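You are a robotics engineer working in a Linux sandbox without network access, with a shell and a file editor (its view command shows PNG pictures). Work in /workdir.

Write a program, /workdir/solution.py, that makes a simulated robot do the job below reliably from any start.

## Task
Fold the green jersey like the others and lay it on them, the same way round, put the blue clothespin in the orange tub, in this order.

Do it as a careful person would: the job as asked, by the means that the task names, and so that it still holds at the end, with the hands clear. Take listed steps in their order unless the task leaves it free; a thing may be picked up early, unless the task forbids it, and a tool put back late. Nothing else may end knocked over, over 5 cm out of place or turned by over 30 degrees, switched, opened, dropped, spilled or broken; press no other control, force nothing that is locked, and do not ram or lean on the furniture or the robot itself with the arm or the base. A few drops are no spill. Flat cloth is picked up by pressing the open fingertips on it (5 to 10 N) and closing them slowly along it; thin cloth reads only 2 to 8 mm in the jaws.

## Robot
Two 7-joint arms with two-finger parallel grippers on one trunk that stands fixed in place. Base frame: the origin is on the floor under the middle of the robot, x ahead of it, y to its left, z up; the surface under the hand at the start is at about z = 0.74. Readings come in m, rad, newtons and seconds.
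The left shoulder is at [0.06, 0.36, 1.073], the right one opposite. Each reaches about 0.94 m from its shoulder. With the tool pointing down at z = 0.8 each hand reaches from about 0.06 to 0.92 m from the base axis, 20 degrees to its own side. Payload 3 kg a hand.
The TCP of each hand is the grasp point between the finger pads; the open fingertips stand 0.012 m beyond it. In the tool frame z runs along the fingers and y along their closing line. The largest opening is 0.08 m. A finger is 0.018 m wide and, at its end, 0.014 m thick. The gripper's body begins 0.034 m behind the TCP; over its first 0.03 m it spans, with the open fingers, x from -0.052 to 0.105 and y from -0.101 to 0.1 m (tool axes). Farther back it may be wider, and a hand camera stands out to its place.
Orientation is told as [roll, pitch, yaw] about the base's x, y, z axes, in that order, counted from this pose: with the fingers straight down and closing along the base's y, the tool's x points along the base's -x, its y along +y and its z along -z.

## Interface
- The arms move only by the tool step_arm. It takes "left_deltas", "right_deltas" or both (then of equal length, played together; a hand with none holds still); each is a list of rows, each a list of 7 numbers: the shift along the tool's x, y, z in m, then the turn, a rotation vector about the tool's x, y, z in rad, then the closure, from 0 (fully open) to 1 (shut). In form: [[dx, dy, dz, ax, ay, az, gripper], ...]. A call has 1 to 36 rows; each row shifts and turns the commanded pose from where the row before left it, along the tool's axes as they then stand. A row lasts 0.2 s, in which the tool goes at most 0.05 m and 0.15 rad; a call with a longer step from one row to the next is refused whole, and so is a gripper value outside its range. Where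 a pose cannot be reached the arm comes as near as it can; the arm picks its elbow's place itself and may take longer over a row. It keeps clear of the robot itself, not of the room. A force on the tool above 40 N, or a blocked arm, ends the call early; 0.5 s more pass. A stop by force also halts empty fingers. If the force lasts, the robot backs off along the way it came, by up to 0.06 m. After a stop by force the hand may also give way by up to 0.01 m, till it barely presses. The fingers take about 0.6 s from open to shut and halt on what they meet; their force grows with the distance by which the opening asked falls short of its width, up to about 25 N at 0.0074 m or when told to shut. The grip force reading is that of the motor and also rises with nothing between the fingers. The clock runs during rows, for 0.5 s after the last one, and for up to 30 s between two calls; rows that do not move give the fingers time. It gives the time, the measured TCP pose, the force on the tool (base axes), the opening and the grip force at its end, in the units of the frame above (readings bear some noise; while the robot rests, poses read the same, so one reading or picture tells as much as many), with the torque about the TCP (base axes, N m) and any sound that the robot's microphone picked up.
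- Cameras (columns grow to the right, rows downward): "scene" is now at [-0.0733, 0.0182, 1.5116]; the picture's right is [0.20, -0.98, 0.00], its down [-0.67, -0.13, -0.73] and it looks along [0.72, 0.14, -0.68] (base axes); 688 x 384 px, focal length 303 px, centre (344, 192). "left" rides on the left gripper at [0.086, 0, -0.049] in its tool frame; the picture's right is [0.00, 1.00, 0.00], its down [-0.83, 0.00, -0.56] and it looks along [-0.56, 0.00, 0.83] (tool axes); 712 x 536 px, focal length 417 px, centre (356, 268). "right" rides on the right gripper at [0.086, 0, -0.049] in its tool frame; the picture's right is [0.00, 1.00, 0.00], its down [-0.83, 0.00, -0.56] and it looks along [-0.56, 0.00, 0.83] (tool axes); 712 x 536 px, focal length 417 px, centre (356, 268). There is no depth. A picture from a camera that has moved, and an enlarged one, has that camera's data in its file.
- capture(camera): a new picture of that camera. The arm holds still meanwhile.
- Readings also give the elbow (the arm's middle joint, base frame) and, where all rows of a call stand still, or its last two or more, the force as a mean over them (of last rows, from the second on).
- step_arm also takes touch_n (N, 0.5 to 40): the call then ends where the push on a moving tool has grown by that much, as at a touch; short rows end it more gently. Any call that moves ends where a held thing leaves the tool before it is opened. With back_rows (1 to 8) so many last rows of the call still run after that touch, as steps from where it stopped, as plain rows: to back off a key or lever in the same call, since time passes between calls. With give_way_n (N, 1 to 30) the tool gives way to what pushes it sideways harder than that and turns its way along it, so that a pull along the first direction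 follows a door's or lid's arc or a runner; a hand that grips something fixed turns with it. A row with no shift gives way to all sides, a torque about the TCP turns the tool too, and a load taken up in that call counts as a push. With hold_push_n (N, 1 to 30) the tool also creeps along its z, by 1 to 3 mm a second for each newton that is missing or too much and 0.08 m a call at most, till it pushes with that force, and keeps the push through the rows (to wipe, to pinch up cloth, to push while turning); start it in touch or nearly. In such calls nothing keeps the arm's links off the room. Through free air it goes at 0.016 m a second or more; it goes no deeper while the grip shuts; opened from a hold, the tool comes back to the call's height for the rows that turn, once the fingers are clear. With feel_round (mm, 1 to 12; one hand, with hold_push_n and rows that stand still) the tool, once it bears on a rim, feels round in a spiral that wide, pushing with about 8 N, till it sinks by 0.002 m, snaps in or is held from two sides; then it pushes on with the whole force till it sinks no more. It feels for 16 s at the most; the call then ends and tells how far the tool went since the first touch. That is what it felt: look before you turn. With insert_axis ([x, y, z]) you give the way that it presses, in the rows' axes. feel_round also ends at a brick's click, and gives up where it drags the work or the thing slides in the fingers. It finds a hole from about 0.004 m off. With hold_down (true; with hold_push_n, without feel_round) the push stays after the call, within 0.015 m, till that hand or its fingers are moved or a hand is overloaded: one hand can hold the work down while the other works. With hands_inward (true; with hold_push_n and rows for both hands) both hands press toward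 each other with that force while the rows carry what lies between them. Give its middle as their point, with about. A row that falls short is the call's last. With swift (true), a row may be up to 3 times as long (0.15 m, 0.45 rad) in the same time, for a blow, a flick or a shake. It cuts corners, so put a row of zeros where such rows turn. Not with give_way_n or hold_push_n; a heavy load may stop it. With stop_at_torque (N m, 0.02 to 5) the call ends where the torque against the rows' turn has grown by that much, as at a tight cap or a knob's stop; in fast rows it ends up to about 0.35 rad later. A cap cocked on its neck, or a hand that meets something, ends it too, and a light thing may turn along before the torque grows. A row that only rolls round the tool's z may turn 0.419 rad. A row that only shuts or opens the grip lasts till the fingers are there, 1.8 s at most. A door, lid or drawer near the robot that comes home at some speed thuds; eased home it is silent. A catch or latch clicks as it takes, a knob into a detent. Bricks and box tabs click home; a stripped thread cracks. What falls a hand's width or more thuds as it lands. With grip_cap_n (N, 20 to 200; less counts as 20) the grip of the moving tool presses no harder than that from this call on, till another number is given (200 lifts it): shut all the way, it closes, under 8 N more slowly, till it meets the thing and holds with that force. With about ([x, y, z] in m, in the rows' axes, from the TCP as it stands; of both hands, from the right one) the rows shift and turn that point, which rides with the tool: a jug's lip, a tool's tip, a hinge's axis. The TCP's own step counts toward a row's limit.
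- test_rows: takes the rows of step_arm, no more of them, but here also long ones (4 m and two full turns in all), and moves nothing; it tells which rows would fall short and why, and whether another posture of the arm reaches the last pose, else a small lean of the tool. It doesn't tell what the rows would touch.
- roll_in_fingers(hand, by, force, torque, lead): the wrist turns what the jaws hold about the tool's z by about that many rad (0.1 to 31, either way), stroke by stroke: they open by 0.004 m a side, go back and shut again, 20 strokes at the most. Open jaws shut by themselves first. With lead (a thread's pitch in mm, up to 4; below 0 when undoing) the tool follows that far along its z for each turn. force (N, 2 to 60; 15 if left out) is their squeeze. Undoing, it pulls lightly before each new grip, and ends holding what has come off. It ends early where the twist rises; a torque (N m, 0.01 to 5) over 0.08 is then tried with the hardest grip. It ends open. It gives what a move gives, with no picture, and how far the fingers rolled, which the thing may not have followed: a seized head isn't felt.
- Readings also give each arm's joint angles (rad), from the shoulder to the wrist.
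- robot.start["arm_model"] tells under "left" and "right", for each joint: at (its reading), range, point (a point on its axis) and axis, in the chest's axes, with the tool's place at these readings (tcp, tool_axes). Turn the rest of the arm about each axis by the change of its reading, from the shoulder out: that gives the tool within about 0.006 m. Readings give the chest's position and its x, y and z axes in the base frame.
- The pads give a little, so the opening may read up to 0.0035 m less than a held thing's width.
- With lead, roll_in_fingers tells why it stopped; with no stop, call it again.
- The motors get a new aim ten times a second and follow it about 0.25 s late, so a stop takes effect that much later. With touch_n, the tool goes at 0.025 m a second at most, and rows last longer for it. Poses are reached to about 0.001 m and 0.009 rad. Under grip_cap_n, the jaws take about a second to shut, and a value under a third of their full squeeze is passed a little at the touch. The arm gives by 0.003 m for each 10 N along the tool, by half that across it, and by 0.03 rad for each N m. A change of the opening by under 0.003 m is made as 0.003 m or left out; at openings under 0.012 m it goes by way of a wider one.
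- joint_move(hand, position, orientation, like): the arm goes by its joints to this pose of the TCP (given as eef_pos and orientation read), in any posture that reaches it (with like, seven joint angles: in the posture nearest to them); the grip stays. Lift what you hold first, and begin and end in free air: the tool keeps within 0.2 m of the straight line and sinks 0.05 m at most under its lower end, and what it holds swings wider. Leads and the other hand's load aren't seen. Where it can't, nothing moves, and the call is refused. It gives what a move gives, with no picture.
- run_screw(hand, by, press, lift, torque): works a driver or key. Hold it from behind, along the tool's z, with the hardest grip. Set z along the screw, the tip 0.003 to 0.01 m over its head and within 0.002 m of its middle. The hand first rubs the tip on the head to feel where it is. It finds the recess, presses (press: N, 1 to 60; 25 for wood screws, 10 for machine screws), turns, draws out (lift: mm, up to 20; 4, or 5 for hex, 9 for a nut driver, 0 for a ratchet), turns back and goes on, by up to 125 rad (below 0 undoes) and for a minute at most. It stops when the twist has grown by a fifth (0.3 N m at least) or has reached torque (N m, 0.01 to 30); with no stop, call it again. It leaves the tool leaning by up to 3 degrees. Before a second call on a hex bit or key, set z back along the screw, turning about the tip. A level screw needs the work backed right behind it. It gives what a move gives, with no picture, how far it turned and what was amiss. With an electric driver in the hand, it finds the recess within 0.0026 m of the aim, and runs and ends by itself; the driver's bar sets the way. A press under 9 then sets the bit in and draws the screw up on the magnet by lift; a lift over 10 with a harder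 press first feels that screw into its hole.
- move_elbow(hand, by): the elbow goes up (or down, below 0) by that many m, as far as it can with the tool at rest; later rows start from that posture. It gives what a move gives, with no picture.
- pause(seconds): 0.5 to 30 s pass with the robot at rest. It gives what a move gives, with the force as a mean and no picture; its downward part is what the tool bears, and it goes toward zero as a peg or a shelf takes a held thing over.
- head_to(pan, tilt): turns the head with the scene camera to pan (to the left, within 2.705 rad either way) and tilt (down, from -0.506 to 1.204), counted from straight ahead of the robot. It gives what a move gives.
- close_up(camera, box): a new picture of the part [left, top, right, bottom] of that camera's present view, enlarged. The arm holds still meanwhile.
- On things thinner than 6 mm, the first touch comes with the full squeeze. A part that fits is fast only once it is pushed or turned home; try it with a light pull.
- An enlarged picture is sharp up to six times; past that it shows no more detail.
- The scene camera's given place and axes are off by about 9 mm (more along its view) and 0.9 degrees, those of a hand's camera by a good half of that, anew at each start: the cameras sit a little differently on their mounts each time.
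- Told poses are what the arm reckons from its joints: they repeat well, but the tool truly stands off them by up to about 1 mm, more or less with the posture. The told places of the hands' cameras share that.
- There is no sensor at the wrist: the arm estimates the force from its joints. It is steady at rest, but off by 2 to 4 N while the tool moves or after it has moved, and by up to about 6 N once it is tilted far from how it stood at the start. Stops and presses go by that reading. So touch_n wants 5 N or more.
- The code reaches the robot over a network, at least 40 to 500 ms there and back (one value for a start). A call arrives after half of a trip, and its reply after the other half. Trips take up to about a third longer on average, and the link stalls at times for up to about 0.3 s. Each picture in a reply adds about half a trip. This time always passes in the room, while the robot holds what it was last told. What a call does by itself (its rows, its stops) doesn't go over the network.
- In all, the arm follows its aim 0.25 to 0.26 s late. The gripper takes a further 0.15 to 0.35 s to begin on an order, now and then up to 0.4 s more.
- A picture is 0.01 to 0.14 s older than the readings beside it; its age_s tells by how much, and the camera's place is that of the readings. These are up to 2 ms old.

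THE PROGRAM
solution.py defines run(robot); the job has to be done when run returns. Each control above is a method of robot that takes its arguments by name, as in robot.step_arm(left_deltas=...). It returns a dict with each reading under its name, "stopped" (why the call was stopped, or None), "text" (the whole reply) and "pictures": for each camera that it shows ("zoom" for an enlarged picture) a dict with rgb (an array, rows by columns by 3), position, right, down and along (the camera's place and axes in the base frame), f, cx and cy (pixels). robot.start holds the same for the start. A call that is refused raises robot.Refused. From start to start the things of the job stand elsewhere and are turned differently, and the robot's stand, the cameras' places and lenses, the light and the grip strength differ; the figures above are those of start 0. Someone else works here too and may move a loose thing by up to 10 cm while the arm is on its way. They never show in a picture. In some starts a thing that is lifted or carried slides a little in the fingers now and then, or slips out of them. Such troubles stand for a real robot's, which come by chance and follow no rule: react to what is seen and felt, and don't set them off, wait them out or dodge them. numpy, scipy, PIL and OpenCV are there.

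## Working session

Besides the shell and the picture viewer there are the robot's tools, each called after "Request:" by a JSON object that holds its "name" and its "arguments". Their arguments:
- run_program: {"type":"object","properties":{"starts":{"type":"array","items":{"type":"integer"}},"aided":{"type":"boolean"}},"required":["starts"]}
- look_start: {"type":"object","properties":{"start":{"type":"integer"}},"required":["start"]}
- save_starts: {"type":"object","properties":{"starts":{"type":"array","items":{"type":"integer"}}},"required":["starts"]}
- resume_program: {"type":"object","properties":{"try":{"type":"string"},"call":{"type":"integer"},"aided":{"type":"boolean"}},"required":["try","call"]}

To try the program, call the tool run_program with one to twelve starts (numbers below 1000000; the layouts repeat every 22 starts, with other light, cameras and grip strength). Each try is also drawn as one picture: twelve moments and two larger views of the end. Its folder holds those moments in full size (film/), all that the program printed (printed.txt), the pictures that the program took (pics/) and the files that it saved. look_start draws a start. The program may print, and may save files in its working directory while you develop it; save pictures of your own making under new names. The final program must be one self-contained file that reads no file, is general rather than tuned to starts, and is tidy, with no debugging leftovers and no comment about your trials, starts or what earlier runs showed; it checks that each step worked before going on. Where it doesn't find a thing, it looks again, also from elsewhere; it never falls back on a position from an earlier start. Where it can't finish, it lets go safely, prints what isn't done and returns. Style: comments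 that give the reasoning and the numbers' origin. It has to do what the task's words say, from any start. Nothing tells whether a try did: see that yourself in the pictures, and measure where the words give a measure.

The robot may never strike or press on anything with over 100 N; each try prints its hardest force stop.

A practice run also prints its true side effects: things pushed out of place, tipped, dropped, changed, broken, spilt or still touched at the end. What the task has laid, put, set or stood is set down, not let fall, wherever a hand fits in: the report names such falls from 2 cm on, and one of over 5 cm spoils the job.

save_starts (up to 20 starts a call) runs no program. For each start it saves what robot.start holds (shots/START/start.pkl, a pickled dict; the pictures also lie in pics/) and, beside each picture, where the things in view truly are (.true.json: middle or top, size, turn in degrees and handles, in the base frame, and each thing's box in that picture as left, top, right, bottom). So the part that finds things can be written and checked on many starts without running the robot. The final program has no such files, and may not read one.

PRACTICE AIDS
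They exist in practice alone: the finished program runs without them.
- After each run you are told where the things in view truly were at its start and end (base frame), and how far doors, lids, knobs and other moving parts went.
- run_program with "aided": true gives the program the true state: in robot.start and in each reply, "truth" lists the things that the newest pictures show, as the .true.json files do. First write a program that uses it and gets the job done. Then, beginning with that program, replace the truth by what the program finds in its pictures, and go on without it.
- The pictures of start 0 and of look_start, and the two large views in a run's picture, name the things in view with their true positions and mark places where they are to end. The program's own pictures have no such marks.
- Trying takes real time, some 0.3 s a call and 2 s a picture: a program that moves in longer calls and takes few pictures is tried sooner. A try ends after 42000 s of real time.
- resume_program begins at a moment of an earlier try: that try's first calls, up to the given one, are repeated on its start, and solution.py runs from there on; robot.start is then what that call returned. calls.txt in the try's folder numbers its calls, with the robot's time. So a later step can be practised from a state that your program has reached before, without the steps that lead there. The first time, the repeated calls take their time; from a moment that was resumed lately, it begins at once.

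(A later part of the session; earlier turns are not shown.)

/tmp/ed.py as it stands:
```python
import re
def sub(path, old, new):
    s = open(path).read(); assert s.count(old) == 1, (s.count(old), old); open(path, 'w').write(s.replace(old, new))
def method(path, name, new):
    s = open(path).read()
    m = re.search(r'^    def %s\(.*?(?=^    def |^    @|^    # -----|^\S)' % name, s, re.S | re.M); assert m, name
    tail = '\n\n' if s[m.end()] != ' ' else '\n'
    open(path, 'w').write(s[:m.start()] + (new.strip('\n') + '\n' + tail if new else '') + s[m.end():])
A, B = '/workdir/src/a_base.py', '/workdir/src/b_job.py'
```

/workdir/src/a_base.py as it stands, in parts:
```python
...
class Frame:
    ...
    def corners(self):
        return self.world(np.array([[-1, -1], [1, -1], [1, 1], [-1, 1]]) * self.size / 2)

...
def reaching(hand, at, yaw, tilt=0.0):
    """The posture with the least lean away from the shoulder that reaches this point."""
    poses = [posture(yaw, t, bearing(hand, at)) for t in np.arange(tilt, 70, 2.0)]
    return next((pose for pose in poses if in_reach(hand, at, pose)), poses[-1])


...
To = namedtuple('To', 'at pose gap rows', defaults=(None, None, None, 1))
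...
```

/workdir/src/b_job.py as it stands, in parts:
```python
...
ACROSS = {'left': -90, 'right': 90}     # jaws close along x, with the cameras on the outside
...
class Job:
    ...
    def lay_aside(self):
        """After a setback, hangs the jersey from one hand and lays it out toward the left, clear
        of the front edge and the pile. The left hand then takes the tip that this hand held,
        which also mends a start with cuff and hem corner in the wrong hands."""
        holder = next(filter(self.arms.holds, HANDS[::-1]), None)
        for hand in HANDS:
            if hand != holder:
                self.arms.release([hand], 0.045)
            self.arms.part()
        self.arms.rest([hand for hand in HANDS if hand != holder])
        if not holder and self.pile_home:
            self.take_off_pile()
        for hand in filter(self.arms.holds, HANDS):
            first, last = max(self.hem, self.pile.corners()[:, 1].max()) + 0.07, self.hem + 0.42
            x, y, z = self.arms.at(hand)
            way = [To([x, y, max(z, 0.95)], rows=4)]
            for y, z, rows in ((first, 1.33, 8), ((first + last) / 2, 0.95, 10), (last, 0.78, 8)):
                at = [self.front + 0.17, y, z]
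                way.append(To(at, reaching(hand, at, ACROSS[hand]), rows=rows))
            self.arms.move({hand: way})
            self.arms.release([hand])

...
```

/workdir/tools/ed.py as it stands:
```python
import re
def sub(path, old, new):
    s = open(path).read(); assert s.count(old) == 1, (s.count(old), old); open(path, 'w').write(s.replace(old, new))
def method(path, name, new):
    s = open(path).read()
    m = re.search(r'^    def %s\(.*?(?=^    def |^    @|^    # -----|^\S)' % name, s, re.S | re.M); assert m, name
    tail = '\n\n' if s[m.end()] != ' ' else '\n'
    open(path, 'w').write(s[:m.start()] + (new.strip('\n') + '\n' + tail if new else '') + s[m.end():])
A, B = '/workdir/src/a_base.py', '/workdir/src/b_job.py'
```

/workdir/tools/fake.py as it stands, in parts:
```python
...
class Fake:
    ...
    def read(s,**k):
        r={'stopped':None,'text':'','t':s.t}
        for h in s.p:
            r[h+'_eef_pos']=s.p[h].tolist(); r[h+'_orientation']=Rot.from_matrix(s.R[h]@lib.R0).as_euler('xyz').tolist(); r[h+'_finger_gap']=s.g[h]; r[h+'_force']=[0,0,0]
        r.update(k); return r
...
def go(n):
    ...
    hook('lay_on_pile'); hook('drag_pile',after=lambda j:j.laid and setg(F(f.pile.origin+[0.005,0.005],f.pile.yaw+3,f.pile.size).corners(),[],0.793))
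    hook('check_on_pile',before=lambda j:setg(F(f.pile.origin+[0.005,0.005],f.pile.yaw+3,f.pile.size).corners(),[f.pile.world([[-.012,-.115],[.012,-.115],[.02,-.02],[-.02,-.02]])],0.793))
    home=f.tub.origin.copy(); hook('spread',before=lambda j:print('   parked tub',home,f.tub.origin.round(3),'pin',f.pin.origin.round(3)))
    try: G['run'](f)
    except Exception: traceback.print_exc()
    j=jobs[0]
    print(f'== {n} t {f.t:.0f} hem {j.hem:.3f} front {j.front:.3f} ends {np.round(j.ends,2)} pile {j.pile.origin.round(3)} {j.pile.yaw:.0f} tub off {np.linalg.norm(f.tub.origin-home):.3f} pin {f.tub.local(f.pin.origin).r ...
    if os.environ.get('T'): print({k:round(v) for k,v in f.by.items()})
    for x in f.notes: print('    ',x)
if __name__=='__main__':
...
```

```bash
cd /workdir && for F in take_diagonal fold_near_side take_shoulders take_bundle check_on_pile; do echo "#### $F"; FAIL=$F python3 tools/fake.py 0 13 20 6| grep -v "parked\|through {'near" | cut -c1-260; done; echo "#### short"; LEN=0.27 python3 tools/fake.py 0 20| grep -v "parked\|through {'near" | cut -c1-260
```

```text
#### take_diagonal
Attempt 1 at the fold: forced.
== 0 t 360 hem -0.098 front 0.509 ends [-0.59  0.69] pile [ 0.787 -0.263] 21 tub off 0.005 pin [-0.011 -0.002]
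     fold_and_lay/lay_aside {'right': (0.054, 0.049, 0.02, [0.679, 0.322, 0.78], [0.8, 1.7, 0.0, 0.4, 0.0, -0.2, -0.7], [1])}
     lay_aside/release {'right': (0.054, 0.049, 0.02, [0.679, 0.322, 0.78], [0.8, 1.7, 0.0, 0.4, 0.0, -0.2, -0.7], [1])}
     views/rest {'right': (0.75, 0.341, 2.04, [0.656, 0.195, 0.964], [0.8, 1.7, 0.0, 0.1, 0.1, 2.4, -0.5], [1, 3])}
     take_diagonal/catch_corner {'right': (0.617, 0.261, 1.78, [0.55, -0.4, 1.17], [-0.4, 1.7, -0.1, 0.1, 1.2, 3.0, 0.8], [1, 3])}
     take_diagonal/catch_corner {'right': (0.432, 0.166, 1.33, [0.66, -0.053, 0.98], [0.1, 1.7, -0.0, 0.1, 1.3, 1.7, -0.5], [1, 3])}
     take_diagonal/catch_corner {'right': (0.436, 0.177, 1.3, [0.66, 0.012, 0.96], [0.2, 1.7, -0.1, 0.1, 1.3, 1.6, -0.5], [1, 3])}
     spread/take_diagonal {'right': (0.71, 0.375, 1.67, [0.644, -0.179, 1.254], [0.0, 1.7, -0.1, 0.1, 1.1, 2.8, -0.4], [1, 3])}
     take_diagonal/catch_corner {'right': (1.098, 0.605, 2.46, [0.66, -0.04, 1.48], [0.2, 1.7, -0.1, 0.1, 1.2, 2.7, 0.2], [3])}
     fold_and_lay/spread {'right': (1.018, 0.561, 2.28, [0.672, -0.049, 1.412], [0.1, 1.7, -0.1, 0.1, 1.1, 2.6, 0.0], [1, 3])}
     fold_and_lay/spread {'right': (0.7, 0.412, 1.44, [0.769, -0.115, 1.105], [0.0, 1.7, -0.4, 0.1, 0.7, 2.5, -0.8], [1, 3])}
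     spread/hold_up {'right': (0.64, 0.283, 1.79, [0.469, -0.083, 1.2], [0.3, 1.7, -0.1, 0.1, 1.2, 3.0, -0.0], [1, 3])}
     hold_up/lay_away {'right': (0.61, 0.254, 1.78, [0.467, -0.083, 1.16], [0.3, 1.7, -0.1, 0.1, 1.2, 3.0, -0.1], [1, 3])}
     lay_away/release {'right': (0.19, 0.126, 0.32, [0.845, -0.083, 0.828], [0.3, 1.7, -0.0, 0.1, 0.0, 1.3, -1.2], [1, 3])}
     flat_jersey/from_above {'right': (0.587, 0.306, 1.41, [0.69, -0.103, 1.05], [0.4, 1.7, -0.0, 0.1, 0.0, 2.7, -1.2], [1, 3])}
     turn_over/pinch {'right': (0.545, 0.265, 1.4, [0.671, -0.099, 1.01], [0.4, 1.7, -0.0, 0.1, 0.0, 2.7, -1.1], [1, 3])}
     turn_over/pinch {'right': (0.329, 0.075, 1.27, [0.577, -0.077, 0.75], [0.5, 1.7, -0.0, 0.1, 0.0, 2.6, -1.1], [1, 3])}
     fold_far_side/turn_over {'right': (0.606, 0.249, 1.79, [0.469, -0.078, 1.16], [0.4, 1.7, -0.1, 0.1, 1.0, 3.1, -0.2], [1, 3])}
     turn_over/lay_away {'right': (0.573, 0.22, 1.76, [0.466, -0.078, 1.12], [0.3, 1.7, -0.1, 0.1, 1.0, 3.0, -0.2], [1, 3])}
     lay_away/release {'right': (0.162, 0.103, 0.29, [0.86, -0.078, 0.828], [0.3, 1.7, -0.0, 0.1, 0.0, 1.1, -1.2], [1, 3])}
     fold_near_side/from_above {'right': (0.587, 0.306, 1.41, [0.69, -0.103, 1.05], [0.4, 1.7, -0.0, 0.1, 0.0, 2.7, -1.2], [1, 3])}
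     fold_near_side/pinch {'right': (0.552, 0.273, 1.39, [0.677, -0.1, 1.016], [0.4, 1.7, -0.0, 0.1, 0.0, 2.7, -1.2], [1, 3])}
     fold_near_side/pinch {'right': (0.322, 0.079, 1.21, [0.598, -0.08, 0.75], [0.5, 1.7, -0.0, 0.1, 0.0, 2.5, -1.1], [1, 3])}
     fold_and_lay/fold_near_side {'right': (0.374, 0.062, 1.56, [0.493, -0.116, 0.772], [0.5, 1.7, -0.0, 0.1, 0.0, 2.9, -1.0], [1, 3])}
     fold_near_side/release {'right': (0.361, 0.074, 1.43, [0.576, -0.116, 0.825], [0.4, 1.7, -0.0, 0.1, 0.1, 2.7, -1.1], [1, 3])}
     strip/from_above {'right': (0.572, 0.266, 1.53, [0.639, -0.103, 1.05], [0.4, 1.7, -0.0, 0.1, 0.1, 2.8, -1.1], [1, 3])}
     fold_in_half/take_shoulders {'right': (0.559, 0.25, 1.54, [0.63, -0.107, 1.039], [0.4, 1.7, -0.0, 0.1, 0.1, 2.9, -1.2], [1, 3])}
     fold_in_half/take_shoulders {'right': (0.42, 0.09, 1.65, [0.54, -0.109, 0.914], [0.6, 1.7, 0.0, 0.1, -0.3, 2.9, -2.8], [1, 3])}
     take_shoulders/pinch {'right': (0.059, 0.028, 0.15, [0.541, 0.326, 0.781], [1.1, 1.7, 0.1, 0.1, -0.6, 1.0, -2.2], [1, 3])}
     take_shoulders/pinch {'right': (0.042, 0.028, 0.07, [0.541, 0.326, 0.754], [1.0, 1.7, 0.1, 0.1, -0.6, 1.0, -2.2], [1, 3])}
     fold_in_half/through {'right': (0.463, 0.273, 0.95, [0.541, 0.326, 0.95], [1.1, 1.7, 0.1, 0.1, -0.6, 1.7, -2.6], [1, 3])}
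     fold_in_half/through {'right': (0.434, 0.135, 1.5, [0.541, 0.022, 0.775], [1.1, 1.7, 0.1, 0.1, -1.0, 2.2, -3.0], [1, 3])}
     fold_in_half/release {'right': (0.458, 0.134, 1.62, [0.541, -0.033, 0.777], [1.1, 1.7, 0.1, 0.1, -1.0, 2.3, -3.1], [1, 3])}
     fold_and_lay/fold_in_half {'right': (0.447, 0.122, 1.62, [0.531, -0.066, 0.812], [1.0, 1.7, 0.1, 0.1, -1.1, 2.4, -3.2], [1, 3])}
     fold_and_lay/fold_in_half {'right': (0.521, 0.193, 1.64, [0.596, -0.201, 1.0], [0.7, 1.7, 0.2, 0.1, -1.0, 2.8, -3.0], [1, 3])}
     side_view/look {'right': (0.585, 0.29, 1.47, [0.533, 0.099, 1.05], [1.0, 1.7, 0.3, 0.1, -0.7, 2.7, 0.3], [1, 3])}
     side_view/look {'right': (0.608, 0.358, 1.25, [0.8, -0.318, 1.05], [0.3, 1.7, 0.3, 0.1, -0.6, 2.5, -2.1], [1, 3])}
     fetch_pile/drag_pile {'right': (0.595, 0.364, 1.15, [0.818, -0.343, 1.037], [0.2, 1.7, 0.3, 0.1, -0.5, 2.4, -2.0], [1, 3])}
     drag_pile/press {'right': (0.264, 0.135, 0.65, [0.787, -0.263, 0.797], [0.2, 1.7, 0.0, 0.1, -0.0, 2.0, -0.0], [1, 3])}
     drag_pile/press {'right': (0.256, 0.13, 0.63, [0.787, -0.263, 0.793], [0.1, 1.7, 0.0, 0.1, -0.0, 1.9, -0.0], [1, 3])}
     drag_pile/press {'right': (0.248, 0.125, 0.62, [0.787, -0.263, 0.789], [0.1, 1.7, 0.0, 0.1, -0.0, 1.9, -0.0], [1, 3])}
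     fetch_pile/drag_pile {'right': (0.345, 0.059, 1.43, [0.611, -0.29, 0.787], [0.1, 1.7, 0.0, 0.1, -0.0, 2.7, -0.1], [1, 3])}
     drag_pile/release {'right': (0.368, 0.067, 1.51, [0.609, -0.29, 0.847], [0.1, 1.7, 0.0, 0.1, -0.0, 2.8, -0.1], [1, 3])}
     side_view/look {'right': (0.55, 0.227, 1.61, [0.648, -0.374, 1.05], [0.2, 1.7, 0.1, 0.1, -0.6, 2.9, -2.5], [1, 3])}
     lay_on_pile/take_bundle {'right': (0.543, 0.22, 1.61, [0.643, -0.368, 1.045], [0.2, 1.7, 0.1, 0.1, -0.6, 2.9, -2.4], [1, 3])}
     lay_on_pile/take_bundle {'right': (0.508, 0.145, 1.81, [0.539, -0.062, 0.853], [1.1, 1.7, 0.1, 0.1, -1.1, 2.4, -0.1], [1, 3])}
     take_bundle/pinch {'right': (0.493, 0.158, 1.68, [0.546, 0.005, 0.814], [1.2, 1.7, 0.1, 0.1, -1.0, 2.3, 0.0], [1, 3])}
     take_bundle/pinch {'right': (0.463, 0.143, 1.6, [0.546, 0.005, 0.755], [1.1, 1.7, 0.1, 0.1, -0.9, 2.3, 0.1], [1, 3])}
     lay_on_pile/through {'right': (0.619, 0.213, 2.03, [0.555, -0.005, 1.0], [1.0, 1.7, 0.2, 0.1, -0.9, 2.6, -0.6], [1, 3]), 'near': np.float64(0.16)}
     lay_on_pile/through {'right': (0.668, 0.227, 2.21, [0.538, -0.229, 1.0], [0.8, 1.7, 0.3, 0.1, -0.9, 3.0, -1.7], [1, 3])}
     lay_on_pile/through {'right': (0.587, 0.232, 1.77, [0.537, -0.41, 0.98], [0.4, 1.7, 0.5, 0.1, -1.0, 3.0, -2.8], [1, 3])}
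     lay_on_pile/release {'right': (0.281, 0.144, 0.69, [0.75, -0.311, 0.871], [-0.1, 1.7, 0.0, 0.1, 0.6, 2.2, -1.8], [1, 3])}
     lay_on_pile/wipe {'right': (0.423, 0.188, 1.18, [0.724, -0.228, 0.87], [0.0, 1.7, -0.2, 0.1, 0.3, 2.4, -0.0], [1, 3])}
     side_view/look {'right': (0.553, 0.227, 1.63, [0.647, -0.374, 1.05], [-0.1, 1.7, -0.1, 0.1, 0.3, 2.9, -1.8], [1, 3])}
     return_pile/drag_pile {'right': (0.54, 0.216, 1.62, [0.644, -0.368, 1.039], [-0.1, 1.7, -0.1, 0.1, 0.4, 2.9, -1.6], [1, 3])}
     drag_pile/press {'right': (0.418, 0.117, 1.51, [0.608, -0.29, 0.818], [-0.2, 1.7, -0.2, 0.1, 0.7, 2.7, 0.4], [1, 3])}
     drag_pile/press {'right': (0.413, 0.114, 1.5, [0.608, -0.29, 0.814], [-0.2, 1.7, -0.2, 0.1, 0.7, 2.7, 0.4], [1, 3])}
     drag_pile/press {'right': (0.409, 0.111, 1.49, [0.608, -0.29, 0.81], [-0.2, 1.7, -0.2, 0.1, 0.7, 2.7, 0.4], [1, 3])}
     drag_pile/press {'right': (0.406, 0.109, 1.49, [0.608, -0.29, 0.806], [-0.2, 1.7, -0.2, 0.1, 0.6, 2.7, 0.4], [1, 3])}
     drag_pile/press {'right': (0.403, 0.107, 1.48, [0.608, -0.29, 0.802], [-0.2, 1.7, -0.2, 0.1, 0.6, 2.7, 0.4], [1, 3])}
     drag_pile/press {'right': (0.4, 0.105, 1.48, [0.608, -0.29, 0.798], [-0.2, 1.7, -0.2, 0.1, 0.6, 2.7, 0.3], [1, 3])}
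     drag_pile/press {'right': (0.398, 0.104, 1.47, [0.608, -0.29, 0.794], [-0.2, 1.7, -0.2, 0.1, 0.6, 2.7, 0.3], [1, 3])}
     drag_pile/press {'right': (0.396, 0.103, 1.46, [0.608, -0.29, 0.79], [-0.2, 1.7, -0.2, 0.1, 0.6, 2.7, 0.3], [1, 3])}
     drag_pile/press {'right': (0.394, 0.102, 1.46, [0.608, -0.29, 0.787], [-0.2, 1.7, -0.2, 0.1, 0.6, 2.7, 0.3], [1, 3])}
     return_pile/drag_pile {'right': (0.392, 0.101, 1.45, [0.611, -0.289, 0.786], [-0.2, 1.7, -0.2, 0.1, 0.6, 2.7, 0.3], [1, 3])}
     drag_pile/release {'right': (0.346, 0.185, 0.8, [0.787, -0.263, 0.846], [0.1, 1.7, -0.0, 0.1, 0.1, 2.1, 0.0], [1, 3])}
     side_view/look {'right': (0.565, 0.345, 1.1, [0.823, -0.329, 1.019], [0.0, 1.7, 0.0, 0.1, -0.0, 2.4, -1.7], [1, 3])}
     done/rest {'right': (0.631, 0.297, 1.67, [0.67, -0.375, 1.119], [-0.0, 1.7, -0.0, 0.1, 0.1, 3.0, -0.8], [1, 3])}
Attempt 1 at the fold: forced.
== 13 t 407 hem -0.340 front 0.509 ends [-1.09  0.18] pile [ 0.839 -0.74 ] -30 tub off 0.005 pin [-0.011  0.002]
Attempt 1 at the fold: forced.
== 20 t 378 hem -0.327 front 0.558 ends [-0.94  0.33] pile [ 0.79  -0.692] -14 tub off 0.000 pin [-0.011 -0.002]
Attempt 1 at the fold: forced.
== 6 t 356 hem -0.275 front 0.509 ends [-0.89  0.39] pile [ 0.724 -0.518] -10 tub off 0.000 pin [-0.011 -0.002]
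#### fold_near_side
Attempt 1 at the fold: forced.
== 0 t 410 hem -0.098 front 0.509 ends [-0.59  0.69] pile [ 0.787 -0.263] 21 tub off 0.005 pin [-0.011 -0.002]
Attempt 1 at the fold: forced.
== 13 t 458 hem -0.340 front 0.509 ends [-1.09  0.18] pile [ 0.839 -0.74 ] -30 tub off 0.005 pin [-0.011  0.002]
Attempt 1 at the fold: forced.
== 20 t 430 hem -0.327 front 0.558 ends [-0.94  0.33] pile [ 0.79  -0.692] -14 tub off 0.000 pin [-0.011 -0.002]
Attempt 1 at the fold: forced.
== 6 t 406 hem -0.275 front 0.509 ends [-0.89  0.39] pile [ 0.724 -0.518] -10 tub off 0.000 pin [-0.011 -0.002]
#### take_shoulders
Attempt 1 at the fold: forced.
== 0 t 440 hem -0.098 front 0.509 ends [-0.59  0.69] pile [ 0.787 -0.263] 21 tub off 0.005 pin [-0.011 -0.002]
     fold_and_lay/lay_aside {'right': (0.062, 0.055, 0.03, [0.679, 0.322, 0.78], [0.8, 1.7, 0.0, 0.4, 0.0, -0.2, -0.8], [1])}
     lay_aside/release {'right': (0.062, 0.055, 0.03, [0.679, 0.322, 0.78], [0.8, 1.7, 0.0, 0.4, 0.0, -0.2, -0.7], [1])}
     views/rest {'right': (0.75, 0.341, 2.04, [0.656, 0.195, 0.964], [0.8, 1.7, 0.0, 0.1, 0.1, 2.4, -0.5], [1, 3])}
     take_diagonal/catch_corner {'right': (0.617, 0.261, 1.78, [0.55, -0.4, 1.17], [-0.4, 1.7, -0.1, 0.1, 1.2, 3.0, 0.8], [1, 3])}
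     take_diagonal/catch_corner {'right': (0.432, 0.166, 1.33, [0.66, -0.053, 0.98], [0.1, 1.7, -0.0, 0.1, 1.3, 1.7, -0.5], [1, 3])}
     take_diagonal/catch_corner {'right': (0.436, 0.177, 1.3, [0.66, 0.012, 0.96], [0.2, 1.7, -0.1, 0.1, 1.3, 1.6, -0.5], [1, 3])}
     spread/take_diagonal {'right': (0.71, 0.375, 1.67, [0.644, -0.179, 1.254], [0.0, 1.7, -0.1, 0.1, 1.1, 2.8, -0.4], [1, 3])}
     take_diagonal/catch_corner {'right': (1.098, 0.605, 2.46, [0.66, -0.04, 1.48], [0.2, 1.7, -0.1, 0.1, 1.2, 2.7, 0.2], [3])}
     fold_and_lay/spread {'right': (1.018, 0.561, 2.28, [0.672, -0.049, 1.412], [0.1, 1.7, -0.1, 0.1, 1.1, 2.6, 0.0], [1, 3])}
     fold_and_lay/spread {'right': (0.7, 0.412, 1.44, [0.769, -0.115, 1.105], [0.0, 1.7, -0.4, 0.1, 0.7, 2.5, -0.8], [1, 3])}
     spread/hold_up {'right': (0.64, 0.283, 1.79, [0.469, -0.083, 1.2], [0.3, 1.7, -0.1, 0.1, 1.2, 3.0, -0.0], [1, 3])}
     hold_up/lay_away {'right': (0.61, 0.254, 1.78, [0.467, -0.083, 1.16], [0.3, 1.7, -0.1, 0.1, 1.2, 3.0, -0.1], [1, 3])}
     lay_away/release {'right': (0.19, 0.126, 0.32, [0.845, -0.083, 0.828], [0.3, 1.7, -0.0, 0.1, 0.0, 1.3, -1.2], [1, 3])}
     flat_jersey/from_above {'right': (0.587, 0.306, 1.41, [0.69, -0.103, 1.05], [0.4, 1.7, -0.0, 0.1, 0.0, 2.7, -1.2], [1, 3])}
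     turn_over/pinch {'right': (0.545, 0.265, 1.4, [0.671, -0.099, 1.01], [0.4, 1.7, -0.0, 0.1, 0.0, 2.7, -1.1], [1, 3])}
     turn_over/pinch {'right': (0.329, 0.075, 1.27, [0.577, -0.077, 0.75], [0.5, 1.7, -0.0, 0.1, 0.0, 2.6, -1.1], [1, 3])}
     fold_far_side/turn_over {'right': (0.606, 0.249, 1.79, [0.469, -0.078, 1.16], [0.4, 1.7, -0.1, 0.1, 1.0, 3.1, -0.2], [1, 3])}
     turn_over/lay_away {'right': (0.573, 0.22, 1.76, [0.466, -0.078, 1.12], [0.3, 1.7, -0.1, 0.1, 1.0, 3.0, -0.2], [1, 3])}
     lay_away/release {'right': (0.162, 0.103, 0.29, [0.86, -0.078, 0.828], [0.3, 1.7, -0.0, 0.1, 0.0, 1.1, -1.2], [1, 3])}
     fold_near_side/from_above {'right': (0.587, 0.306, 1.41, [0.69, -0.103, 1.05], [0.4, 1.7, -0.0, 0.1, 0.0, 2.7, -1.2], [1, 3])}
     fold_near_side/pinch {'right': (0.552, 0.273, 1.39, [0.677, -0.1, 1.016], [0.4, 1.7, -0.0, 0.1, 0.0, 2.7, -1.2], [1, 3])}
     fold_near_side/pinch {'right': (0.322, 0.079, 1.21, [0.598, -0.08, 0.75], [0.5, 1.7, -0.0, 0.1, 0.0, 2.5, -1.1], [1, 3])}
     fold_and_lay/fold_near_side {'right': (0.374, 0.062, 1.56, [0.493, -0.116, 0.772], [0.5, 1.7, -0.0, 0.1, 0.0, 2.9, -1.0], [1, 3])}
     fold_near_side/release {'right': (0.361, 0.074, 1.43, [0.576, -0.116, 0.825], [0.4, 1.7, -0.0, 0.1, 0.1, 2.7, -1.1], [1, 3])}
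     strip/from_above {'right': (0.572, 0.266, 1.53, [0.639, -0.103, 1.05], [0.4, 1.7, -0.0, 0.1, 0.1, 2.8, -1.1], [1, 3])}
     fold_in_half/take_shoulders {'right': (0.559, 0.25, 1.54, [0.63, -0.107, 1.039], [0.4, 1.7, -0.0, 0.1, 0.1, 2.9, -1.2], [1, 3])}
     fold_in_half/take_shoulders {'right': (0.42, 0.09, 1.65, [0.54, -0.109, 0.914], [0.6, 1.7, 0.0, 0.1, -0.3, 2.9, -2.8], [1, 3])}
     take_shoulders/pinch {'right': (0.059, 0.028, 0.15, [0.541, 0.326, 0.781], [1.1, 1.7, 0.1, 0.1, -0.6, 1.0, -2.2], [1, 3])}
     take_shoulders/pinch {'right': (0.042, 0.028, 0.07, [0.541, 0.326, 0.754], [1.0, 1.7, 0.1, 0.1, -0.6, 1.0, -2.2], [1, 3])}
     fold_in_half/through {'right': (0.463, 0.273, 0.95, [0.541, 0.326, 0.95], [1.1, 1.7, 0.1, 0.1, -0.6, 1.7, -2.6], [1, 3])}
     fold_in_half/through {'right': (0.434, 0.135, 1.5, [0.541, 0.022, 0.775], [1.1, 1.7, 0.1, 0.1, -1.0, 2.2, -3.0], [1, 3])}
     fold_in_half/release {'right': (0.458, 0.134, 1.62, [0.541, -0.033, 0.777], [1.1, 1.7, 0.1, 0.1, -1.0, 2.3, -3.1], [1, 3])}
     fold_and_lay/fold_in_half {'right': (0.447, 0.122, 1.62, [0.531, -0.066, 0.812], [1.0, 1.7, 0.1, 0.1, -1.1, 2.4, -3.2], [1, 3])}
     fold_and_lay/fold_in_half {'right': (0.521, 0.193, 1.64, [0.596, -0.2, 1.0], [0.7, 1.7, 0.2, 0.1, -1.0, 2.8, -3.0], [1, 3])}
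     side_view/look {'right': (0.585, 0.29, 1.47, [0.533, 0.099, 1.05], [1.0, 1.7, 0.3, 0.1, -0.7, 2.7, 0.3], [1, 3])}
     side_view/look {'right': (0.608, 0.358, 1.25, [0.8, -0.318, 1.05], [0.3, 1.7, 0.3, 0.1, -0.6, 2.5, -2.1], [1, 3])}
     fetch_pile/drag_pile {'right': (0.595, 0.364, 1.15, [0.818, -0.343, 1.037], [0.2, 1.7, 0.3, 0.1, -0.5, 2.4, -2.0], [1, 3])}
     drag_pile/press {'right': (0.264, 0.135, 0.65, [0.787, -0.263, 0.797], [0.2, 1.7, 0.0, 0.1, -0.0, 2.0, -0.0], [1, 3])}
     drag_pile/press {'right': (0.256, 0.13, 0.63, [0.787, -0.263, 0.793], [0.1, 1.7, 0.0, 0.1, -0.0, 1.9, -0.0], [1, 3])}
     drag_pile/press {'right': (0.248, 0.125, 0.62, [0.787, -0.263, 0.789], [0.1, 1.7, 0.0, 0.1, -0.0, 1.9, -0.0], [1, 3])}
     fetch_pile/drag_pile {'right': (0.345, 0.059, 1.43, [0.611, -0.29, 0.787], [0.1, 1.7, 0.0, 0.1, -0.0, 2.7, -0.1], [1, 3])}
< truncated lines 130-517 >
... strip/from_above {'right': (1.927, 1.355, 2.86, [0.585, -0.114, 0.857], [-2.9, 0.4, -1.8, 0.1, -2.2, -0.6, 2.1], [0, 3, 5, 6])}
     fold_in_half/take_shoulders {'right': (1.823, 1.263, 2.8, [0.63, -0.107, 1.039], [-2.9, 0.3, -1.7, 0.1, -2.2, -0.6, 2.1], [0, 3, 5, 6])}
     fold_in_half/take_shoulders {'right': (1.909, 1.363, 2.73, [0.536, 0.013, 0.865], [-2.9, 0.2, -1.4, 0.1, -1.6, -0.6, 2.1], [0, 3, 5, 6])}
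     take_shoulders/pinch {'right': (0.631, 0.418, 1.07, [0.541, 0.326, 0.754], [0.2, 1.7, 1.8, 1.7, 2.9, 1.7, -1.8], [1, 4])}
     take_shoulders/pinch {'right': (0.631, 0.418, 1.07, [0.541, 0.326, 0.754], [0.2, 1.7, 1.8, 1.7, 2.9, 1.7, -1.8], [1, 4])}
     fold_in_half/through {'right': (0.638, 0.435, 1.01, [0.541, 0.326, 0.95], [0.3, 1.7, 2.1, 1.9, 2.9, 2.0, -1.9], [1, 4])}
     fold_in_half/through {'right': (0.509, 0.298, 1.05, [0.541, 0.072, 0.85], [-0.3, 1.7, 1.7, 2.4, 2.9, 2.2, -1.8], [1, 4])}
     fold_in_half/release {'right': (0.463, 0.261, 1.01, [0.541, 0.022, 0.775], [-0.5, 1.7, 1.5, 2.4, 2.9, 2.0, -1.8], [1, 4])}
     fold_and_lay/fold_in_half {'right': (0.523, 0.276, 1.23, [0.511, -0.133, 0.825], [-0.7, 1.7, 1.6, 2.7, 2.9, 2.5, -2.0], [1, 4])}
     fold_and_lay/fold_in_half {'right': (0.746, 0.445, 1.5, [0.596, -0.2, 1.0], [-0.1, 1.7, 2.4, 3.0, 2.9, 2.9, -2.0], [1, 4])}
     side_view/look {'right': (0.932, 0.595, 1.68, [0.533, 0.099, 1.05], [1.2, 1.7, 2.9, 3.0, 2.1, 2.6, 0.0], [1, 2, 3])}
     side_view/look {'right': (1.089, 0.718, 1.85, [0.821, -0.35, 1.05], [0.6, 1.7, 2.9, 3.0, 2.2, 2.4, -2.6], [1, 2, 3])}
     fetch_pile/drag_pile {'right': (1.165, 0.819, 1.73, [0.787, -0.264, 0.799], [0.4, 1.7, 2.9, 3.0, 2.3, 2.7, -0.3], [1, 2, 3])}
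     drag_pile/press {'right': (1.168, 0.822, 1.73, [0.787, -0.264, 0.795], [0.4, 1.7, 2.9, 3.0, 2.3, 2.7, -0.3], [1, 2, 3])}
     drag_pile/press {'right': (1.17, 0.824, 1.73, [0.787, -0.264, 0.791], [0.4, 1.7, 2.9, 3.0, 2.3, 2.7, -0.3], [1, 2, 3])}
     drag_pile/press {'right': (1.173, 0.827, 1.73, [0.787, -0.264, 0.787], [0.4, 1.7, 2.9, 3.0, 2.3, 2.7, -0.3], [1, 2, 3])}
     fetch_pile/drag_pile {'right': (1.169, 0.824, 1.72, [0.785, -0.264, 0.787], [0.4, 1.7, 2.9, 3.0, 2.3, 2.7, -0.3], [1, 2, 3])}
     drag_pile/release {'right': (0.929, 0.638, 1.45, [0.609, -0.29, 0.787], [0.3, 1.7, 2.9, 3.0, 1.9, 2.9, -0.7], [1, 2, 3])}
     side_view/look {'right': (0.879, 0.586, 1.46, [0.612, -0.296, 0.863], [0.3, 1.7, 2.9, 3.0, 2.0, 2.9, -0.9], [1, 2, 3])}
     views/rest {'right': (0.823, 0.51, 1.57, [0.648, -0.374, 1.05], [0.3, 1.7, 2.9, 3.0, 2.0, 2.8, -2.8], [1, 2, 3])}
     views/look {'right': (1.026, 0.669, 1.78, [0.7, -0.693, 1.05], [0.0, 1.7, 2.9, 3.0, 2.2, 2.5, -2.7], [1, 2, 3])}
     views/look {'right': (0.997, 0.646, 1.75, [0.7, -0.649, 1.05], [0.1, 1.7, 2.9, 3.0, 2.1, 2.6, -2.7], [1, 2, 3])}
     views/rest {'right': (0.909, 0.576, 1.66, [0.7, -0.293, 1.05], [0.6, 1.7, 2.9, 3.0, 2.1, 2.7, -2.2], [1, 2, 3])}
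     lay_aside/release {'right': (0.315, 0.212, 0.52, [0.55, -0.4, 1.17], [0.0, 1.7, 2.9, 2.2, 2.2, 3.1, -0.8], [1, 2, 5])}
     lay_aside/rest {'right': (0.315, 0.212, 0.52, [0.55, -0.4, 1.17], [0.0, 1.7, 2.9, 2.2, 2.2, 3.1, -0.8], [1, 2, 5])}
     side_view/look {'right': (0.823, 0.51, 1.57, [0.648, -0.374, 1.05], [0.3, 1.7, 2.9, 3.0, 2.0, 2.8, -2.8], [1, 2, 3])}
     take_off_pile/pinch {'right': (0.925, 0.635, 1.45, [0.608, -0.29, 0.792], [0.3, 1.7, 2.9, 3.0, 1.9, 2.9, -0.6], [1, 2, 3])}
     take_off_pile/pinch {'right': (0.925, 0.635, 1.45, [0.608, -0.29, 0.792], [0.3, 1.7, 2.9, 3.0, 1.9, 2.9, -0.6], [1, 2, 3])}
     fold_and_lay/lay_aside {'right': (1.181, 0.819, 1.81, [0.679, 0.147, 0.95], [0.8, 1.7, 2.9, 3.0, 2.5, 2.5, -1.0], [1, 2, 3])}
     lay_aside/release {'right': (0.289, 0.233, 0.28, [0.679, 0.322, 0.78], [1.0, 1.7, -2.1, 0.6, -0.1, -0.5, 1.5], [1])}
     fold_and_lay/lay_aside {'right': (0.053, 0.049, 0.02, [0.679, 0.322, 0.78], [0.8, 1.7, 0.0, 0.4, 0.0, -0.2, -0.8], [1])}
     lay_aside/release {'right': (0.053, 0.049, 0.02, [0.679, 0.322, 0.78], [0.8, 1.7, 0.0, 0.4, 0.0, -0.2, -0.7], [1])}
     let_go/release {'right': (0.017, 0.016, 0.0, [0.679, 0.322, 0.84], [0.8, 1.7, -0.0, 0.4, 0.0, -0.1, -0.7], [])}
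Attempt 1 at the fold: forced.
Attempt 2 at the fold: no tip of the jersey could be taken.
Attempt 3 at the fold: the pile was not found.
Attempt 4 at the fold: no tip of the jersey could be taken.
Attempt 5 at the fold: the pile was not found.
Attempt 6 at the fold: no tip of the jersey could be taken.
Attempt 7 at the fold: the pile was not found.
Attempt 8 at the fold: no tip of the jersey could be taken.
Not done: fold the jersey and lay it on the pile (the jersey did not come out neat).
Not done: the jersey, and the clothespin, which comes after it.
== 13 t 1300 hem -0.340 front 0.509 ends [-1.09  0.18] pile [ 0.839 -0.74 ] -30 tub off 0.005 pin [0.187 0.515]
Attempt 1 at the fold: forced.
Attempt 2 at the fold: the pile was not found.
Attempt 3 at the fold: the pile was not found.
Attempt 4 at the fold: the pile was not found.
Attempt 5 at the fold: the pile was not found.
Attempt 6 at the fold: the pile was not found.
Attempt 7 at the fold: the pile was not found.
Attempt 8 at the fold: the pile was not found.
Not done: fold the jersey and lay it on the pile (the jersey did not come out neat).
Not done: the jersey, and the clothespin, which comes after it.
== 20 t 2326 hem -0.327 front 0.558 ends [-0.94  0.33] pile [ 0.789 -0.692] -14 tub off 0.000 pin [-0.203 -0.199]
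Attempt 1 at the fold: forced.
Attempt 2 at the fold: the pile was not found.
Attempt 3 at the fold: the pile was not found.
Attempt 4 at the fold: the pile was not found.
Attempt 5 at the fold: the pile was not found.
Attempt 6 at the fold: the pile was not found.
Attempt 7 at the fold: the pile was not found.
Attempt 8 at the fold: the pile was not found.
Not done: fold the jersey and lay it on the pile (the jersey did not come out neat).
Not done: the jersey, and the clothespin, which comes after it.
== 6 t 2229 hem -0.275 front 0.509 ends [-0.89  0.39] pile [ 0.724 -0.518] -10 tub off 0.000 pin [-0.257 -0.096]
     fold_and_lay/lay_aside {'right': (0.272, 0.216, 0.28, [0.679, 0.145, 0.78], [2.9, -1.6, -1.7, 1.2, -1.6, 1.3, -0.4], [0])}
     lay_aside/release {'right': (0.272, 0.216, 0.28, [0.679, 0.145, 0.78], [2.9, -1.6, -1.7, 1.2, -1.6, 1.3, -0.4], [0])}
     return_pile/drag_pile {'right': (0.163, 0.129, 0.17, [0.672, 0.102, 0.846], [2.9, -1.5, -1.7, 1.3, -1.5, 1.4, -0.3], [0])}
     take_diagonal/take_tip {'right': (0.013, 0.0, 0.07, [0.653, -0.241, 0.76], [2.5, -1.0, -2.3, 1.9, -1.1, 0.8, 2.1], [6])}
     take_tip/release {'right': (0.013, 0.0, 0.07, [0.653, -0.241, 0.76], [2.5, -1.0, -2.3, 1.9, -1.1, 0.8, 2.1], [6])}
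     fold_in_half/take_shoulders {'right': (0.124, 0.097, 0.14, [0.541, 0.174, 0.782], [2.9, -1.6, -1.8, 1.8, -2.3, 1.3, -1.6], [0])}
     take_shoulders/pinch {'right': (0.129, 0.101, 0.14, [0.541, 0.174, 0.754], [2.9, -1.7, -1.8, 1.7, -2.4, 1.3, -1.6], [0])}
     take_shoulders/pinch {'right': (0.129, 0.101, 0.14, [0.541, 0.174, 0.754], [2.9, -1.7, -1.8, 1.7, -2.4, 1.3, -1.6], [0])}
     fold_in_half/through {'right': (0.267, 0.21, 0.28, [0.541, 0.25, 0.95], [2.9, -1.4, -1.6, 1.7, -2.0, 1.4, -1.7], [0])}
     fold_and_lay/lay_aside {'right': (0.272, 0.216, 0.28, [0.679, 0.145, 0.78], [2.9, -1.6, -1.7, 1.2, -1.6, 1.3, -0.4], [0])}
     lay_aside/release {'right': (0.272, 0.216, 0.28, [0.679, 0.145, 0.78], [2.9, -1.6, -1.7, 1.2, -1.6, 1.3, -0.4], [0])}
     return_pile/drag_pile {'right': (0.163, 0.129, 0.17, [0.672, 0.102, 0.846], [2.9, -1.5, -1.7, 1.3, -1.5, 1.4, -0.3], [0])}
     take_diagonal/take_tip {'right': (0.013, 0.0, 0.07, [0.653, -0.241, 0.76], [2.5, -1.0, -2.3, 1.9, -1.1, 0.8, 2.1], [6])}
     take_tip/release {'right': (0.013, 0.0, 0.07, [0.653, -0.241, 0.76], [2.5, -1.0, -2.3, 1.9, -1.1, 0.8, 2.1], [6])}
     fold_in_half/take_shoulders {'right': (0.124, 0.097, 0.14, [0.541, 0.174, 0.782], [2.9, -1.6, -1.8, 1.8, -2.3, 1.3, -1.6], [0])}
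     take_shoulders/pinch {'right': (0.129, 0.101, 0.14, [0.541, 0.174, 0.754], [2.9, -1.7, -1.8, 1.7, -2.4, 1.3, -1.6], [0])}
     take_shoulders/pinch {'right': (0.129, 0.101, 0.14, [0.541, 0.174, 0.754], [2.9, -1.7, -1.8, 1.7, -2.4, 1.3, -1.6], [0])}
     fold_in_half/through {'right': (0.267, 0.21, 0.28, [0.541, 0.25, 0.95], [2.9, -1.4, -1.6, 1.7, -2.0, 1.4, -1.7], [0])}
     fold_and_lay/lay_aside {'right': (0.272, 0.216, 0.28, [0.679, 0.145, 0.78], [2.9, -1.6, -1.7, 1.2, -1.6, 1.3, -0.4], [0])}
     lay_aside/release {'right': (0.272, 0.216, 0.28, [0.679, 0.145, 0.78], [2.9, -1.6, -1.7, 1.2, -1.6, 1.3, -0.4], [0])}
     return_pile/drag_pile {'right': (0.163, 0.129, 0.17, [0.672, 0.102, 0.846], [2.9, -1.5, -1.7, 1.3, -1.5, 1.4, -0.3], [0])}
     take_diagonal/take_tip {'right': (0.013, 0.0, 0.07, [0.653, -0.241, 0.76], [2.5, -1.0, -2.3, 1.9, -1.1, 0.8, 2.1], [6])}
     take_tip/release {'right': (0.013, 0.0, 0.07, [0.653, -0.241, 0.76], [2.5, -1.0, -2.3, 1.9, -1.1, 0.8, 2.1], [6])}
     fold_in_half/take_shoulders {'right': (0.124, 0.097, 0.14, [0.541, 0.174, 0.782], [2.9, -1.6, -1.8, 1.8, -2.3, 1.3, -1.6], [0])}
     take_shoulders/pinch {'right': (0.129, 0.101, 0.14, [0.541, 0.174, 0.754], [2.9, -1.7, -1.8, 1.7, -2.4, 1.3, -1.6], [0])}
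     take_shoulders/pinch {'right': (0.129, 0.101, 0.14, [0.541, 0.174, 0.754], [2.9, -1.7, -1.8, 1.7, -2.4, 1.3, -1.6], [0])}
     fold_in_half/through {'right': (0.267, 0.21, 0.28, [0.541, 0.25, 0.95], [2.9, -1.4, -1.6, 1.7, -2.0, 1.4, -1.7], [0])}
     fold_and_lay/lay_aside {'right': (0.272, 0.216, 0.28, [0.679, 0.145, 0.78], [2.9, -1.6, -1.7, 1.2, -1.6, 1.3, -0.4], [0])}
     lay_aside/release {'right': (0.272, 0.216, 0.28, [0.679, 0.145, 0.78], [2.9, -1.6, -1.7, 1.2, -1.6, 1.3, -0.4], [0])}
     return_pile/drag_pile {'right': (0.163, 0.129, 0.17, [0.672, 0.102, 0.846], [2.9, -1.5, -1.7, 1.3, -1.5, 1.4, -0.3], [0])}
     take_diagonal/take_tip {'right': (0.013, 0.0, 0.07, [0.653, -0.241, 0.76], [2.5, -1.0, -2.3, 1.9, -1.1, 0.8, 2.1], [6])}
     take_tip/release {'right': (0.013, 0.0, 0.07, [0.653, -0.241, 0.76], [2.5, -1.0, -2.3, 1.9, -1.1, 0.8, 2.1], [6])}
     fold_in_half/take_shoulders {'right': (0.124, 0.097, 0.14, [0.541, 0.174, 0.782], [2.9, -1.6, -1.8, 1.8, -2.3, 1.3, -1.6], [0])}
     take_shoulders/pinch {'right': (0.129, 0.101, 0.14, [0.541, 0.174, 0.754], [2.9, -1.7, -1.8, 1.7, -2.4, 1.3, -1.6], [0])}
     take_shoulders/pinch {'right': (0.129, 0.101, 0.14, [0.541, 0.174, 0.754], [2.9, -1.7, -1.8, 1.7, -2.4, 1.3, -1.6], [0])}
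     fold_in_half/through {'right': (0.267, 0.21, 0.28, [0.541, 0.25, 0.95], [2.9, -1.4, -1.6, 1.7, -2.0, 1.4, -1.7], [0])}
     fold_and_lay/lay_aside {'right': (0.272, 0.216, 0.28, [0.679, 0.145, 0.78], [2.9, -1.6, -1.7, 1.2, -1.6, 1.3, -0.4], [0])}
     lay_aside/release {'right': (0.272, 0.216, 0.28, [0.679, 0.145, 0.78], [2.9, -1.6, -1.7, 1.2, -1.6, 1.3, -0.4], [0])}
     return_pile/drag_pile {'right': (0.163, 0.129, 0.17, [0.672, 0.102, 0.846], [2.9, -1.5, -1.7, 1.3, -1.5, 1.4, -0.3], [0])}
     take_diagonal/take_tip {'right': (0.013, 0.0, 0.07, [0.653, -0.241, 0.76], [2.5, -1.0, -2.3, 1.9, -1.1, 0.8, 2.1], [6])}
     take_tip/release {'right': (0.013, 0.0, 0.07, [0.653, -0.241, 0.76], [2.5, -1.0, -2.3, 1.9, -1.1, 0.8, 2.1], [6])}
     fold_in_half/take_shoulders {'right': (0.124, 0.097, 0.14, [0.541, 0.174, 0.782], [2.9, -1.6, -1.8, 1.8, -2.3, 1.3, -1.6], [0])}
     take_shoulders/pinch {'right': (0.129, 0.101, 0.14, [0.541, 0.174, 0.754], [2.9, -1.7, -1.8, 1.7, -2.4, 1.3, -1.6], [0])}
     take_shoulders/pinch {'right': (0.129, 0.101, 0.14, [0.541, 0.174, 0.754], [2.9, -1.7, -1.8, 1.7, -2.4, 1.3, -1.6], [0])}
     fold_in_half/through {'right': (0.267, 0.21, 0.28, [0.541, 0.25, 0.95], [2.9, -1.4, -1.6, 1.7, -2.0, 1.4, -1.7], [0])}
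     fold_and_lay/lay_aside {'right': (0.272, 0.216, 0.28, [0.679, 0.145, 0.78], [2.9, -1.6, -1.7, 1.2, -1.6, 1.3, -0.4], [0])}
     lay_aside/release {'right': (0.272, 0.216, 0.28, [0.679, 0.145, 0.78], [2.9, -1.6, -1.7, 1.2, -1.6, 1.3, -0.4], [0])}
     return_pile/drag_pile {'right': (0.163, 0.129, 0.17, [0.672, 0.102, 0.846], [2.9, -1.5, -1.7, 1.3, -1.5, 1.4, -0.3], [0])}
     take_diagonal/take_tip {'right': (0.013, 0.0, 0.07, [0.653, -0.241, 0.76], [2.5, -1.0, -2.3, 1.9, -1.1, 0.8, 2.1], [6])}
     take_tip/release {'right': (0.013, 0.0, 0.07, [0.653, -0.241, 0.76], [2.5, -1.0, -2.3, 1.9, -1.1, 0.8, 2.1], [6])}
     fold_in_half/take_shoulders {'right': (0.124, 0.097, 0.14, [0.541, 0.174, 0.782], [2.9, -1.6, -1.8, 1.8, -2.3, 1.3, -1.6], [0])}
     take_shoulders/pinch {'right': (0.129, 0.101, 0.14, [0.541, 0.174, 0.754], [2.9, -1.7, -1.8, 1.7, -2.4, 1.3, -1.6], [0])}
     take_shoulders/pinch {'right': (0.129, 0.101, 0.14, [0.541, 0.174, 0.754], [2.9, -1.7, -1.8, 1.7, -2.4, 1.3, -1.6], [0])}
     fold_in_half/through {'right': (0.267, 0.21, 0.28, [0.541, 0.25, 0.95], [2.9, -1.4, -1.6, 1.7, -2.0, 1.4, -1.7], [0])}
     fold_and_lay/lay_aside {'right': (0.272, 0.216, 0.28, [0.679, 0.145, 0.78], [2.9, -1.6, -1.7, 1.2, -1.6, 1.3, -0.4], [0])}
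     lay_aside/release {'right': (0.272, 0.216, 0.28, [0.679, 0.145, 0.78], [2.9, -1.6, -1.7, 1.2, -1.6, 1.3, -0.4], [0])}
     return_pile/drag_pile {'right': (0.163, 0.129, 0.17, [0.672, 0.102, 0.846], [2.9, -1.5, -1.7, 1.3, -1.5, 1.4, -0.3], [0])}
     take_diagonal/take_tip {'right': (0.013, 0.0, 0.07, [0.653, -0.241, 0.76], [2.5, -1.0, -2.3, 1.9, -1.1, 0.8, 2.1], [6])}
     take_tip/release {'right': (0.013, 0.0, 0.07, [0.653, -0.241, 0.76], [2.5, -1.0, -2.3, 1.9, -1.1, 0.8, 2.1], [6])}
     fold_in_half/take_shoulders {'right': (0.124, 0.097, 0.14, [0.541, 0.174, 0.782], [2.9, -1.6, -1.8, 1.8, -2.3, 1.3, -1.6], [0])}
     take_shoulders/pinch {'right': (0.129, 0.101, 0.14, [0.541, 0.174, 0.754], [2.9, -1.7, -1.8, 1.7, -2.4, 1.3, -1.6], [0])}
     take_shoulders/pinch {'right': (0.129, 0.101, 0.14, [0.541, 0.174, 0.754], [2.9, -1.7, -1.8, 1.7, -2.4, 1.3, -1.6], [0])}
     fold_in_half/through {'right': (0.267, 0.21, 0.28, [0.541, 0.25, 0.95], [2.9, -1.4, -1.6, 1.7, -2.0, 1.4, -1.7], [0])}
     fold_and_lay/lay_aside {'right': (0.272, 0.216, 0.28, [0.679, 0.145, 0.78], [2.9, -1.6, -1.7, 1.2, -1.6, 1.3, -0.4], [0])}
     lay_aside/release {'right': (0.272, 0.216, 0.28, [0.679, 0.145, 0.78], [2.9, -1.6, -1.7, 1.2, -1.6, 1.3, -0.4], [0])}
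     let_go/release {'right': (0.26, 0.207, 0.27, [0.679, 0.145, 0.84], [2.9, -1.5, -1.7, 1.2, -1.5, 1.4, -0.4], [0])}
     return_pile/drag_pile {'right': (0.16, 0.127, 0.17, [0.672, 0.102, 0.9], [2.9, -1.4, -1.7, 1.3, -1.4, 1.4, -0.3], [0])}
#### short
== 0 t 351 hem -0.098 front 0.509 ends [-0.59  0.69] pile [ 0.787 -0.263] 21 tub off 0.005 pin [-0.011 -0.002]
     spread/take_diagonal {'near': np.float64(0.156)}
     spread/take_diagonal {'near': np.float64(0.154)}
== 20 t 369 hem -0.327 front 0.558 ends [-0.94  0.33] pile [ 0.79  -0.692] -14 tub off 0.000 pin [-0.011 -0.002]
     spread/take_diagonal {'near': np.float64(0.155)}
     spread/take_diagonal {'near': np.float64(0.154)}
```

```bash
cd /workdir && sed -i 's/    for x in f.notes: print/    for x in [x for x in f.notes if "through {\x27near" not in x][:5]: print/' tools/fake.py && cat > /tmp/e2.py <<'EOF'
exec(open('/workdir/tools/ed.py').read())
sub(B, """            first, last = max(self.hem, self.pile.corners()[:, 1].max()) + 0.07, self.hem + 0.42
            x, y, z = self.arms.at(hand)
            way = [To([x, y, max(z, 0.95)], rows=4)]
            for y, z, rows in ((first, 1.33, 8), ((first + last) / 2, 0.95, 10), (last, 0.78, 8)):
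                at = [self.front + 0.17, y, z]
                way.append(To(at, reaching(hand, at, ACROSS[hand]), rows=rows))
""", """            first = np.array([self.front + 0.17, max(self.hem, *self.pile.corners()[:, 1]) + 0.08])
            last = np.array([self.front + 0.12, min(self.hem + 0.42, 0.22)])
            x, y, z = self.arms.at(hand)
            way = [To([x, y, max(z, 0.95)], rows=4)]
            for xy, z in ((first, 1.33), ((first + last) / 2, 0.95), (last, 0.785)):
                way.append(To([*xy, z], reaching(hand, [*xy, z], ACROSS[hand]), rows=9))
""")
EOF
python3 /tmp/e2.py; for F in take_diagonal take_shoulders take_bundle lay_on_pile; do echo "#### $F"; FAIL=$F python3 tools/fake.py 0 13 14 20| grep -v "parked\|forced" | cut -c1-200 | head -20; done
```

```text
#### take_diagonal
== 0 t 360 hem -0.098 front 0.509 ends [-0.59  0.69] pile [ 0.787 -0.263] 21 tub off 0.005 pin [-0.011 -0.002]
== 13 t 407 hem -0.340 front 0.509 ends [-1.09  0.18] pile [ 0.839 -0.74 ] -30 tub off 0.005 pin [-0.011  0.002]
== 14 t 354 hem -0.240 front 0.558 ends [-0.84  0.43] pile [ 0.786 -0.603] -8 tub off 0.000 pin [-0.011  0.002]
== 20 t 377 hem -0.327 front 0.558 ends [-0.94  0.33] pile [ 0.79  -0.692] -14 tub off 0.000 pin [-0.011 -0.002]
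#### take_shoulders
== 0 t 439 hem -0.098 front 0.509 ends [-0.59  0.69] pile [ 0.787 -0.263] 21 tub off 0.005 pin [-0.011 -0.002]
== 13 t 487 hem -0.340 front 0.509 ends [-1.09  0.18] pile [ 0.839 -0.74 ] -30 tub off 0.005 pin [-0.011  0.002]
== 14 t 433 hem -0.240 front 0.558 ends [-0.84  0.43] pile [ 0.786 -0.603] -8 tub off 0.000 pin [-0.011  0.002]
== 20 t 458 hem -0.327 front 0.558 ends [-0.94  0.33] pile [ 0.79  -0.692] -14 tub off 0.000 pin [-0.011 -0.002]
#### take_bundle
== 0 t 516 hem -0.098 front 0.509 ends [-0.59  0.69] pile [ 0.787 -0.263] 21 tub off 0.005 pin [-0.011 -0.002]
== 13 t 574 hem -0.340 front 0.509 ends [-1.09  0.18] pile [ 0.838 -0.736] -30 tub off 0.005 pin [-0.011  0.002]
== 14 t 515 hem -0.240 front 0.558 ends [-0.84  0.43] pile [ 0.786 -0.603] -8 tub off 0.000 pin [-0.011  0.002]
== 20 t 539 hem -0.327 front 0.558 ends [-0.94  0.33] pile [ 0.788 -0.689] -14 tub off 0.000 pin [-0.011 -0.002]
#### lay_on_pile
== 0 t 530 hem -0.098 front 0.509 ends [-0.59  0.69] pile [ 0.787 -0.263] 21 tub off 0.005 pin [-0.011 -0.002]
== 13 t 589 hem -0.340 front 0.509 ends [-1.09  0.18] pile [ 0.838 -0.736] -30 tub off 0.005 pin [-0.011  0.002]
== 14 t 530 hem -0.240 front 0.558 ends [-0.84  0.43] pile [ 0.786 -0.603] -8 tub off 0.000 pin [-0.011  0.002]
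== 20 t 554 hem -0.327 front 0.558 ends [-0.94  0.33] pile [ 0.788 -0.689] -14 tub off 0.000 pin [-0.011 -0.002]
```

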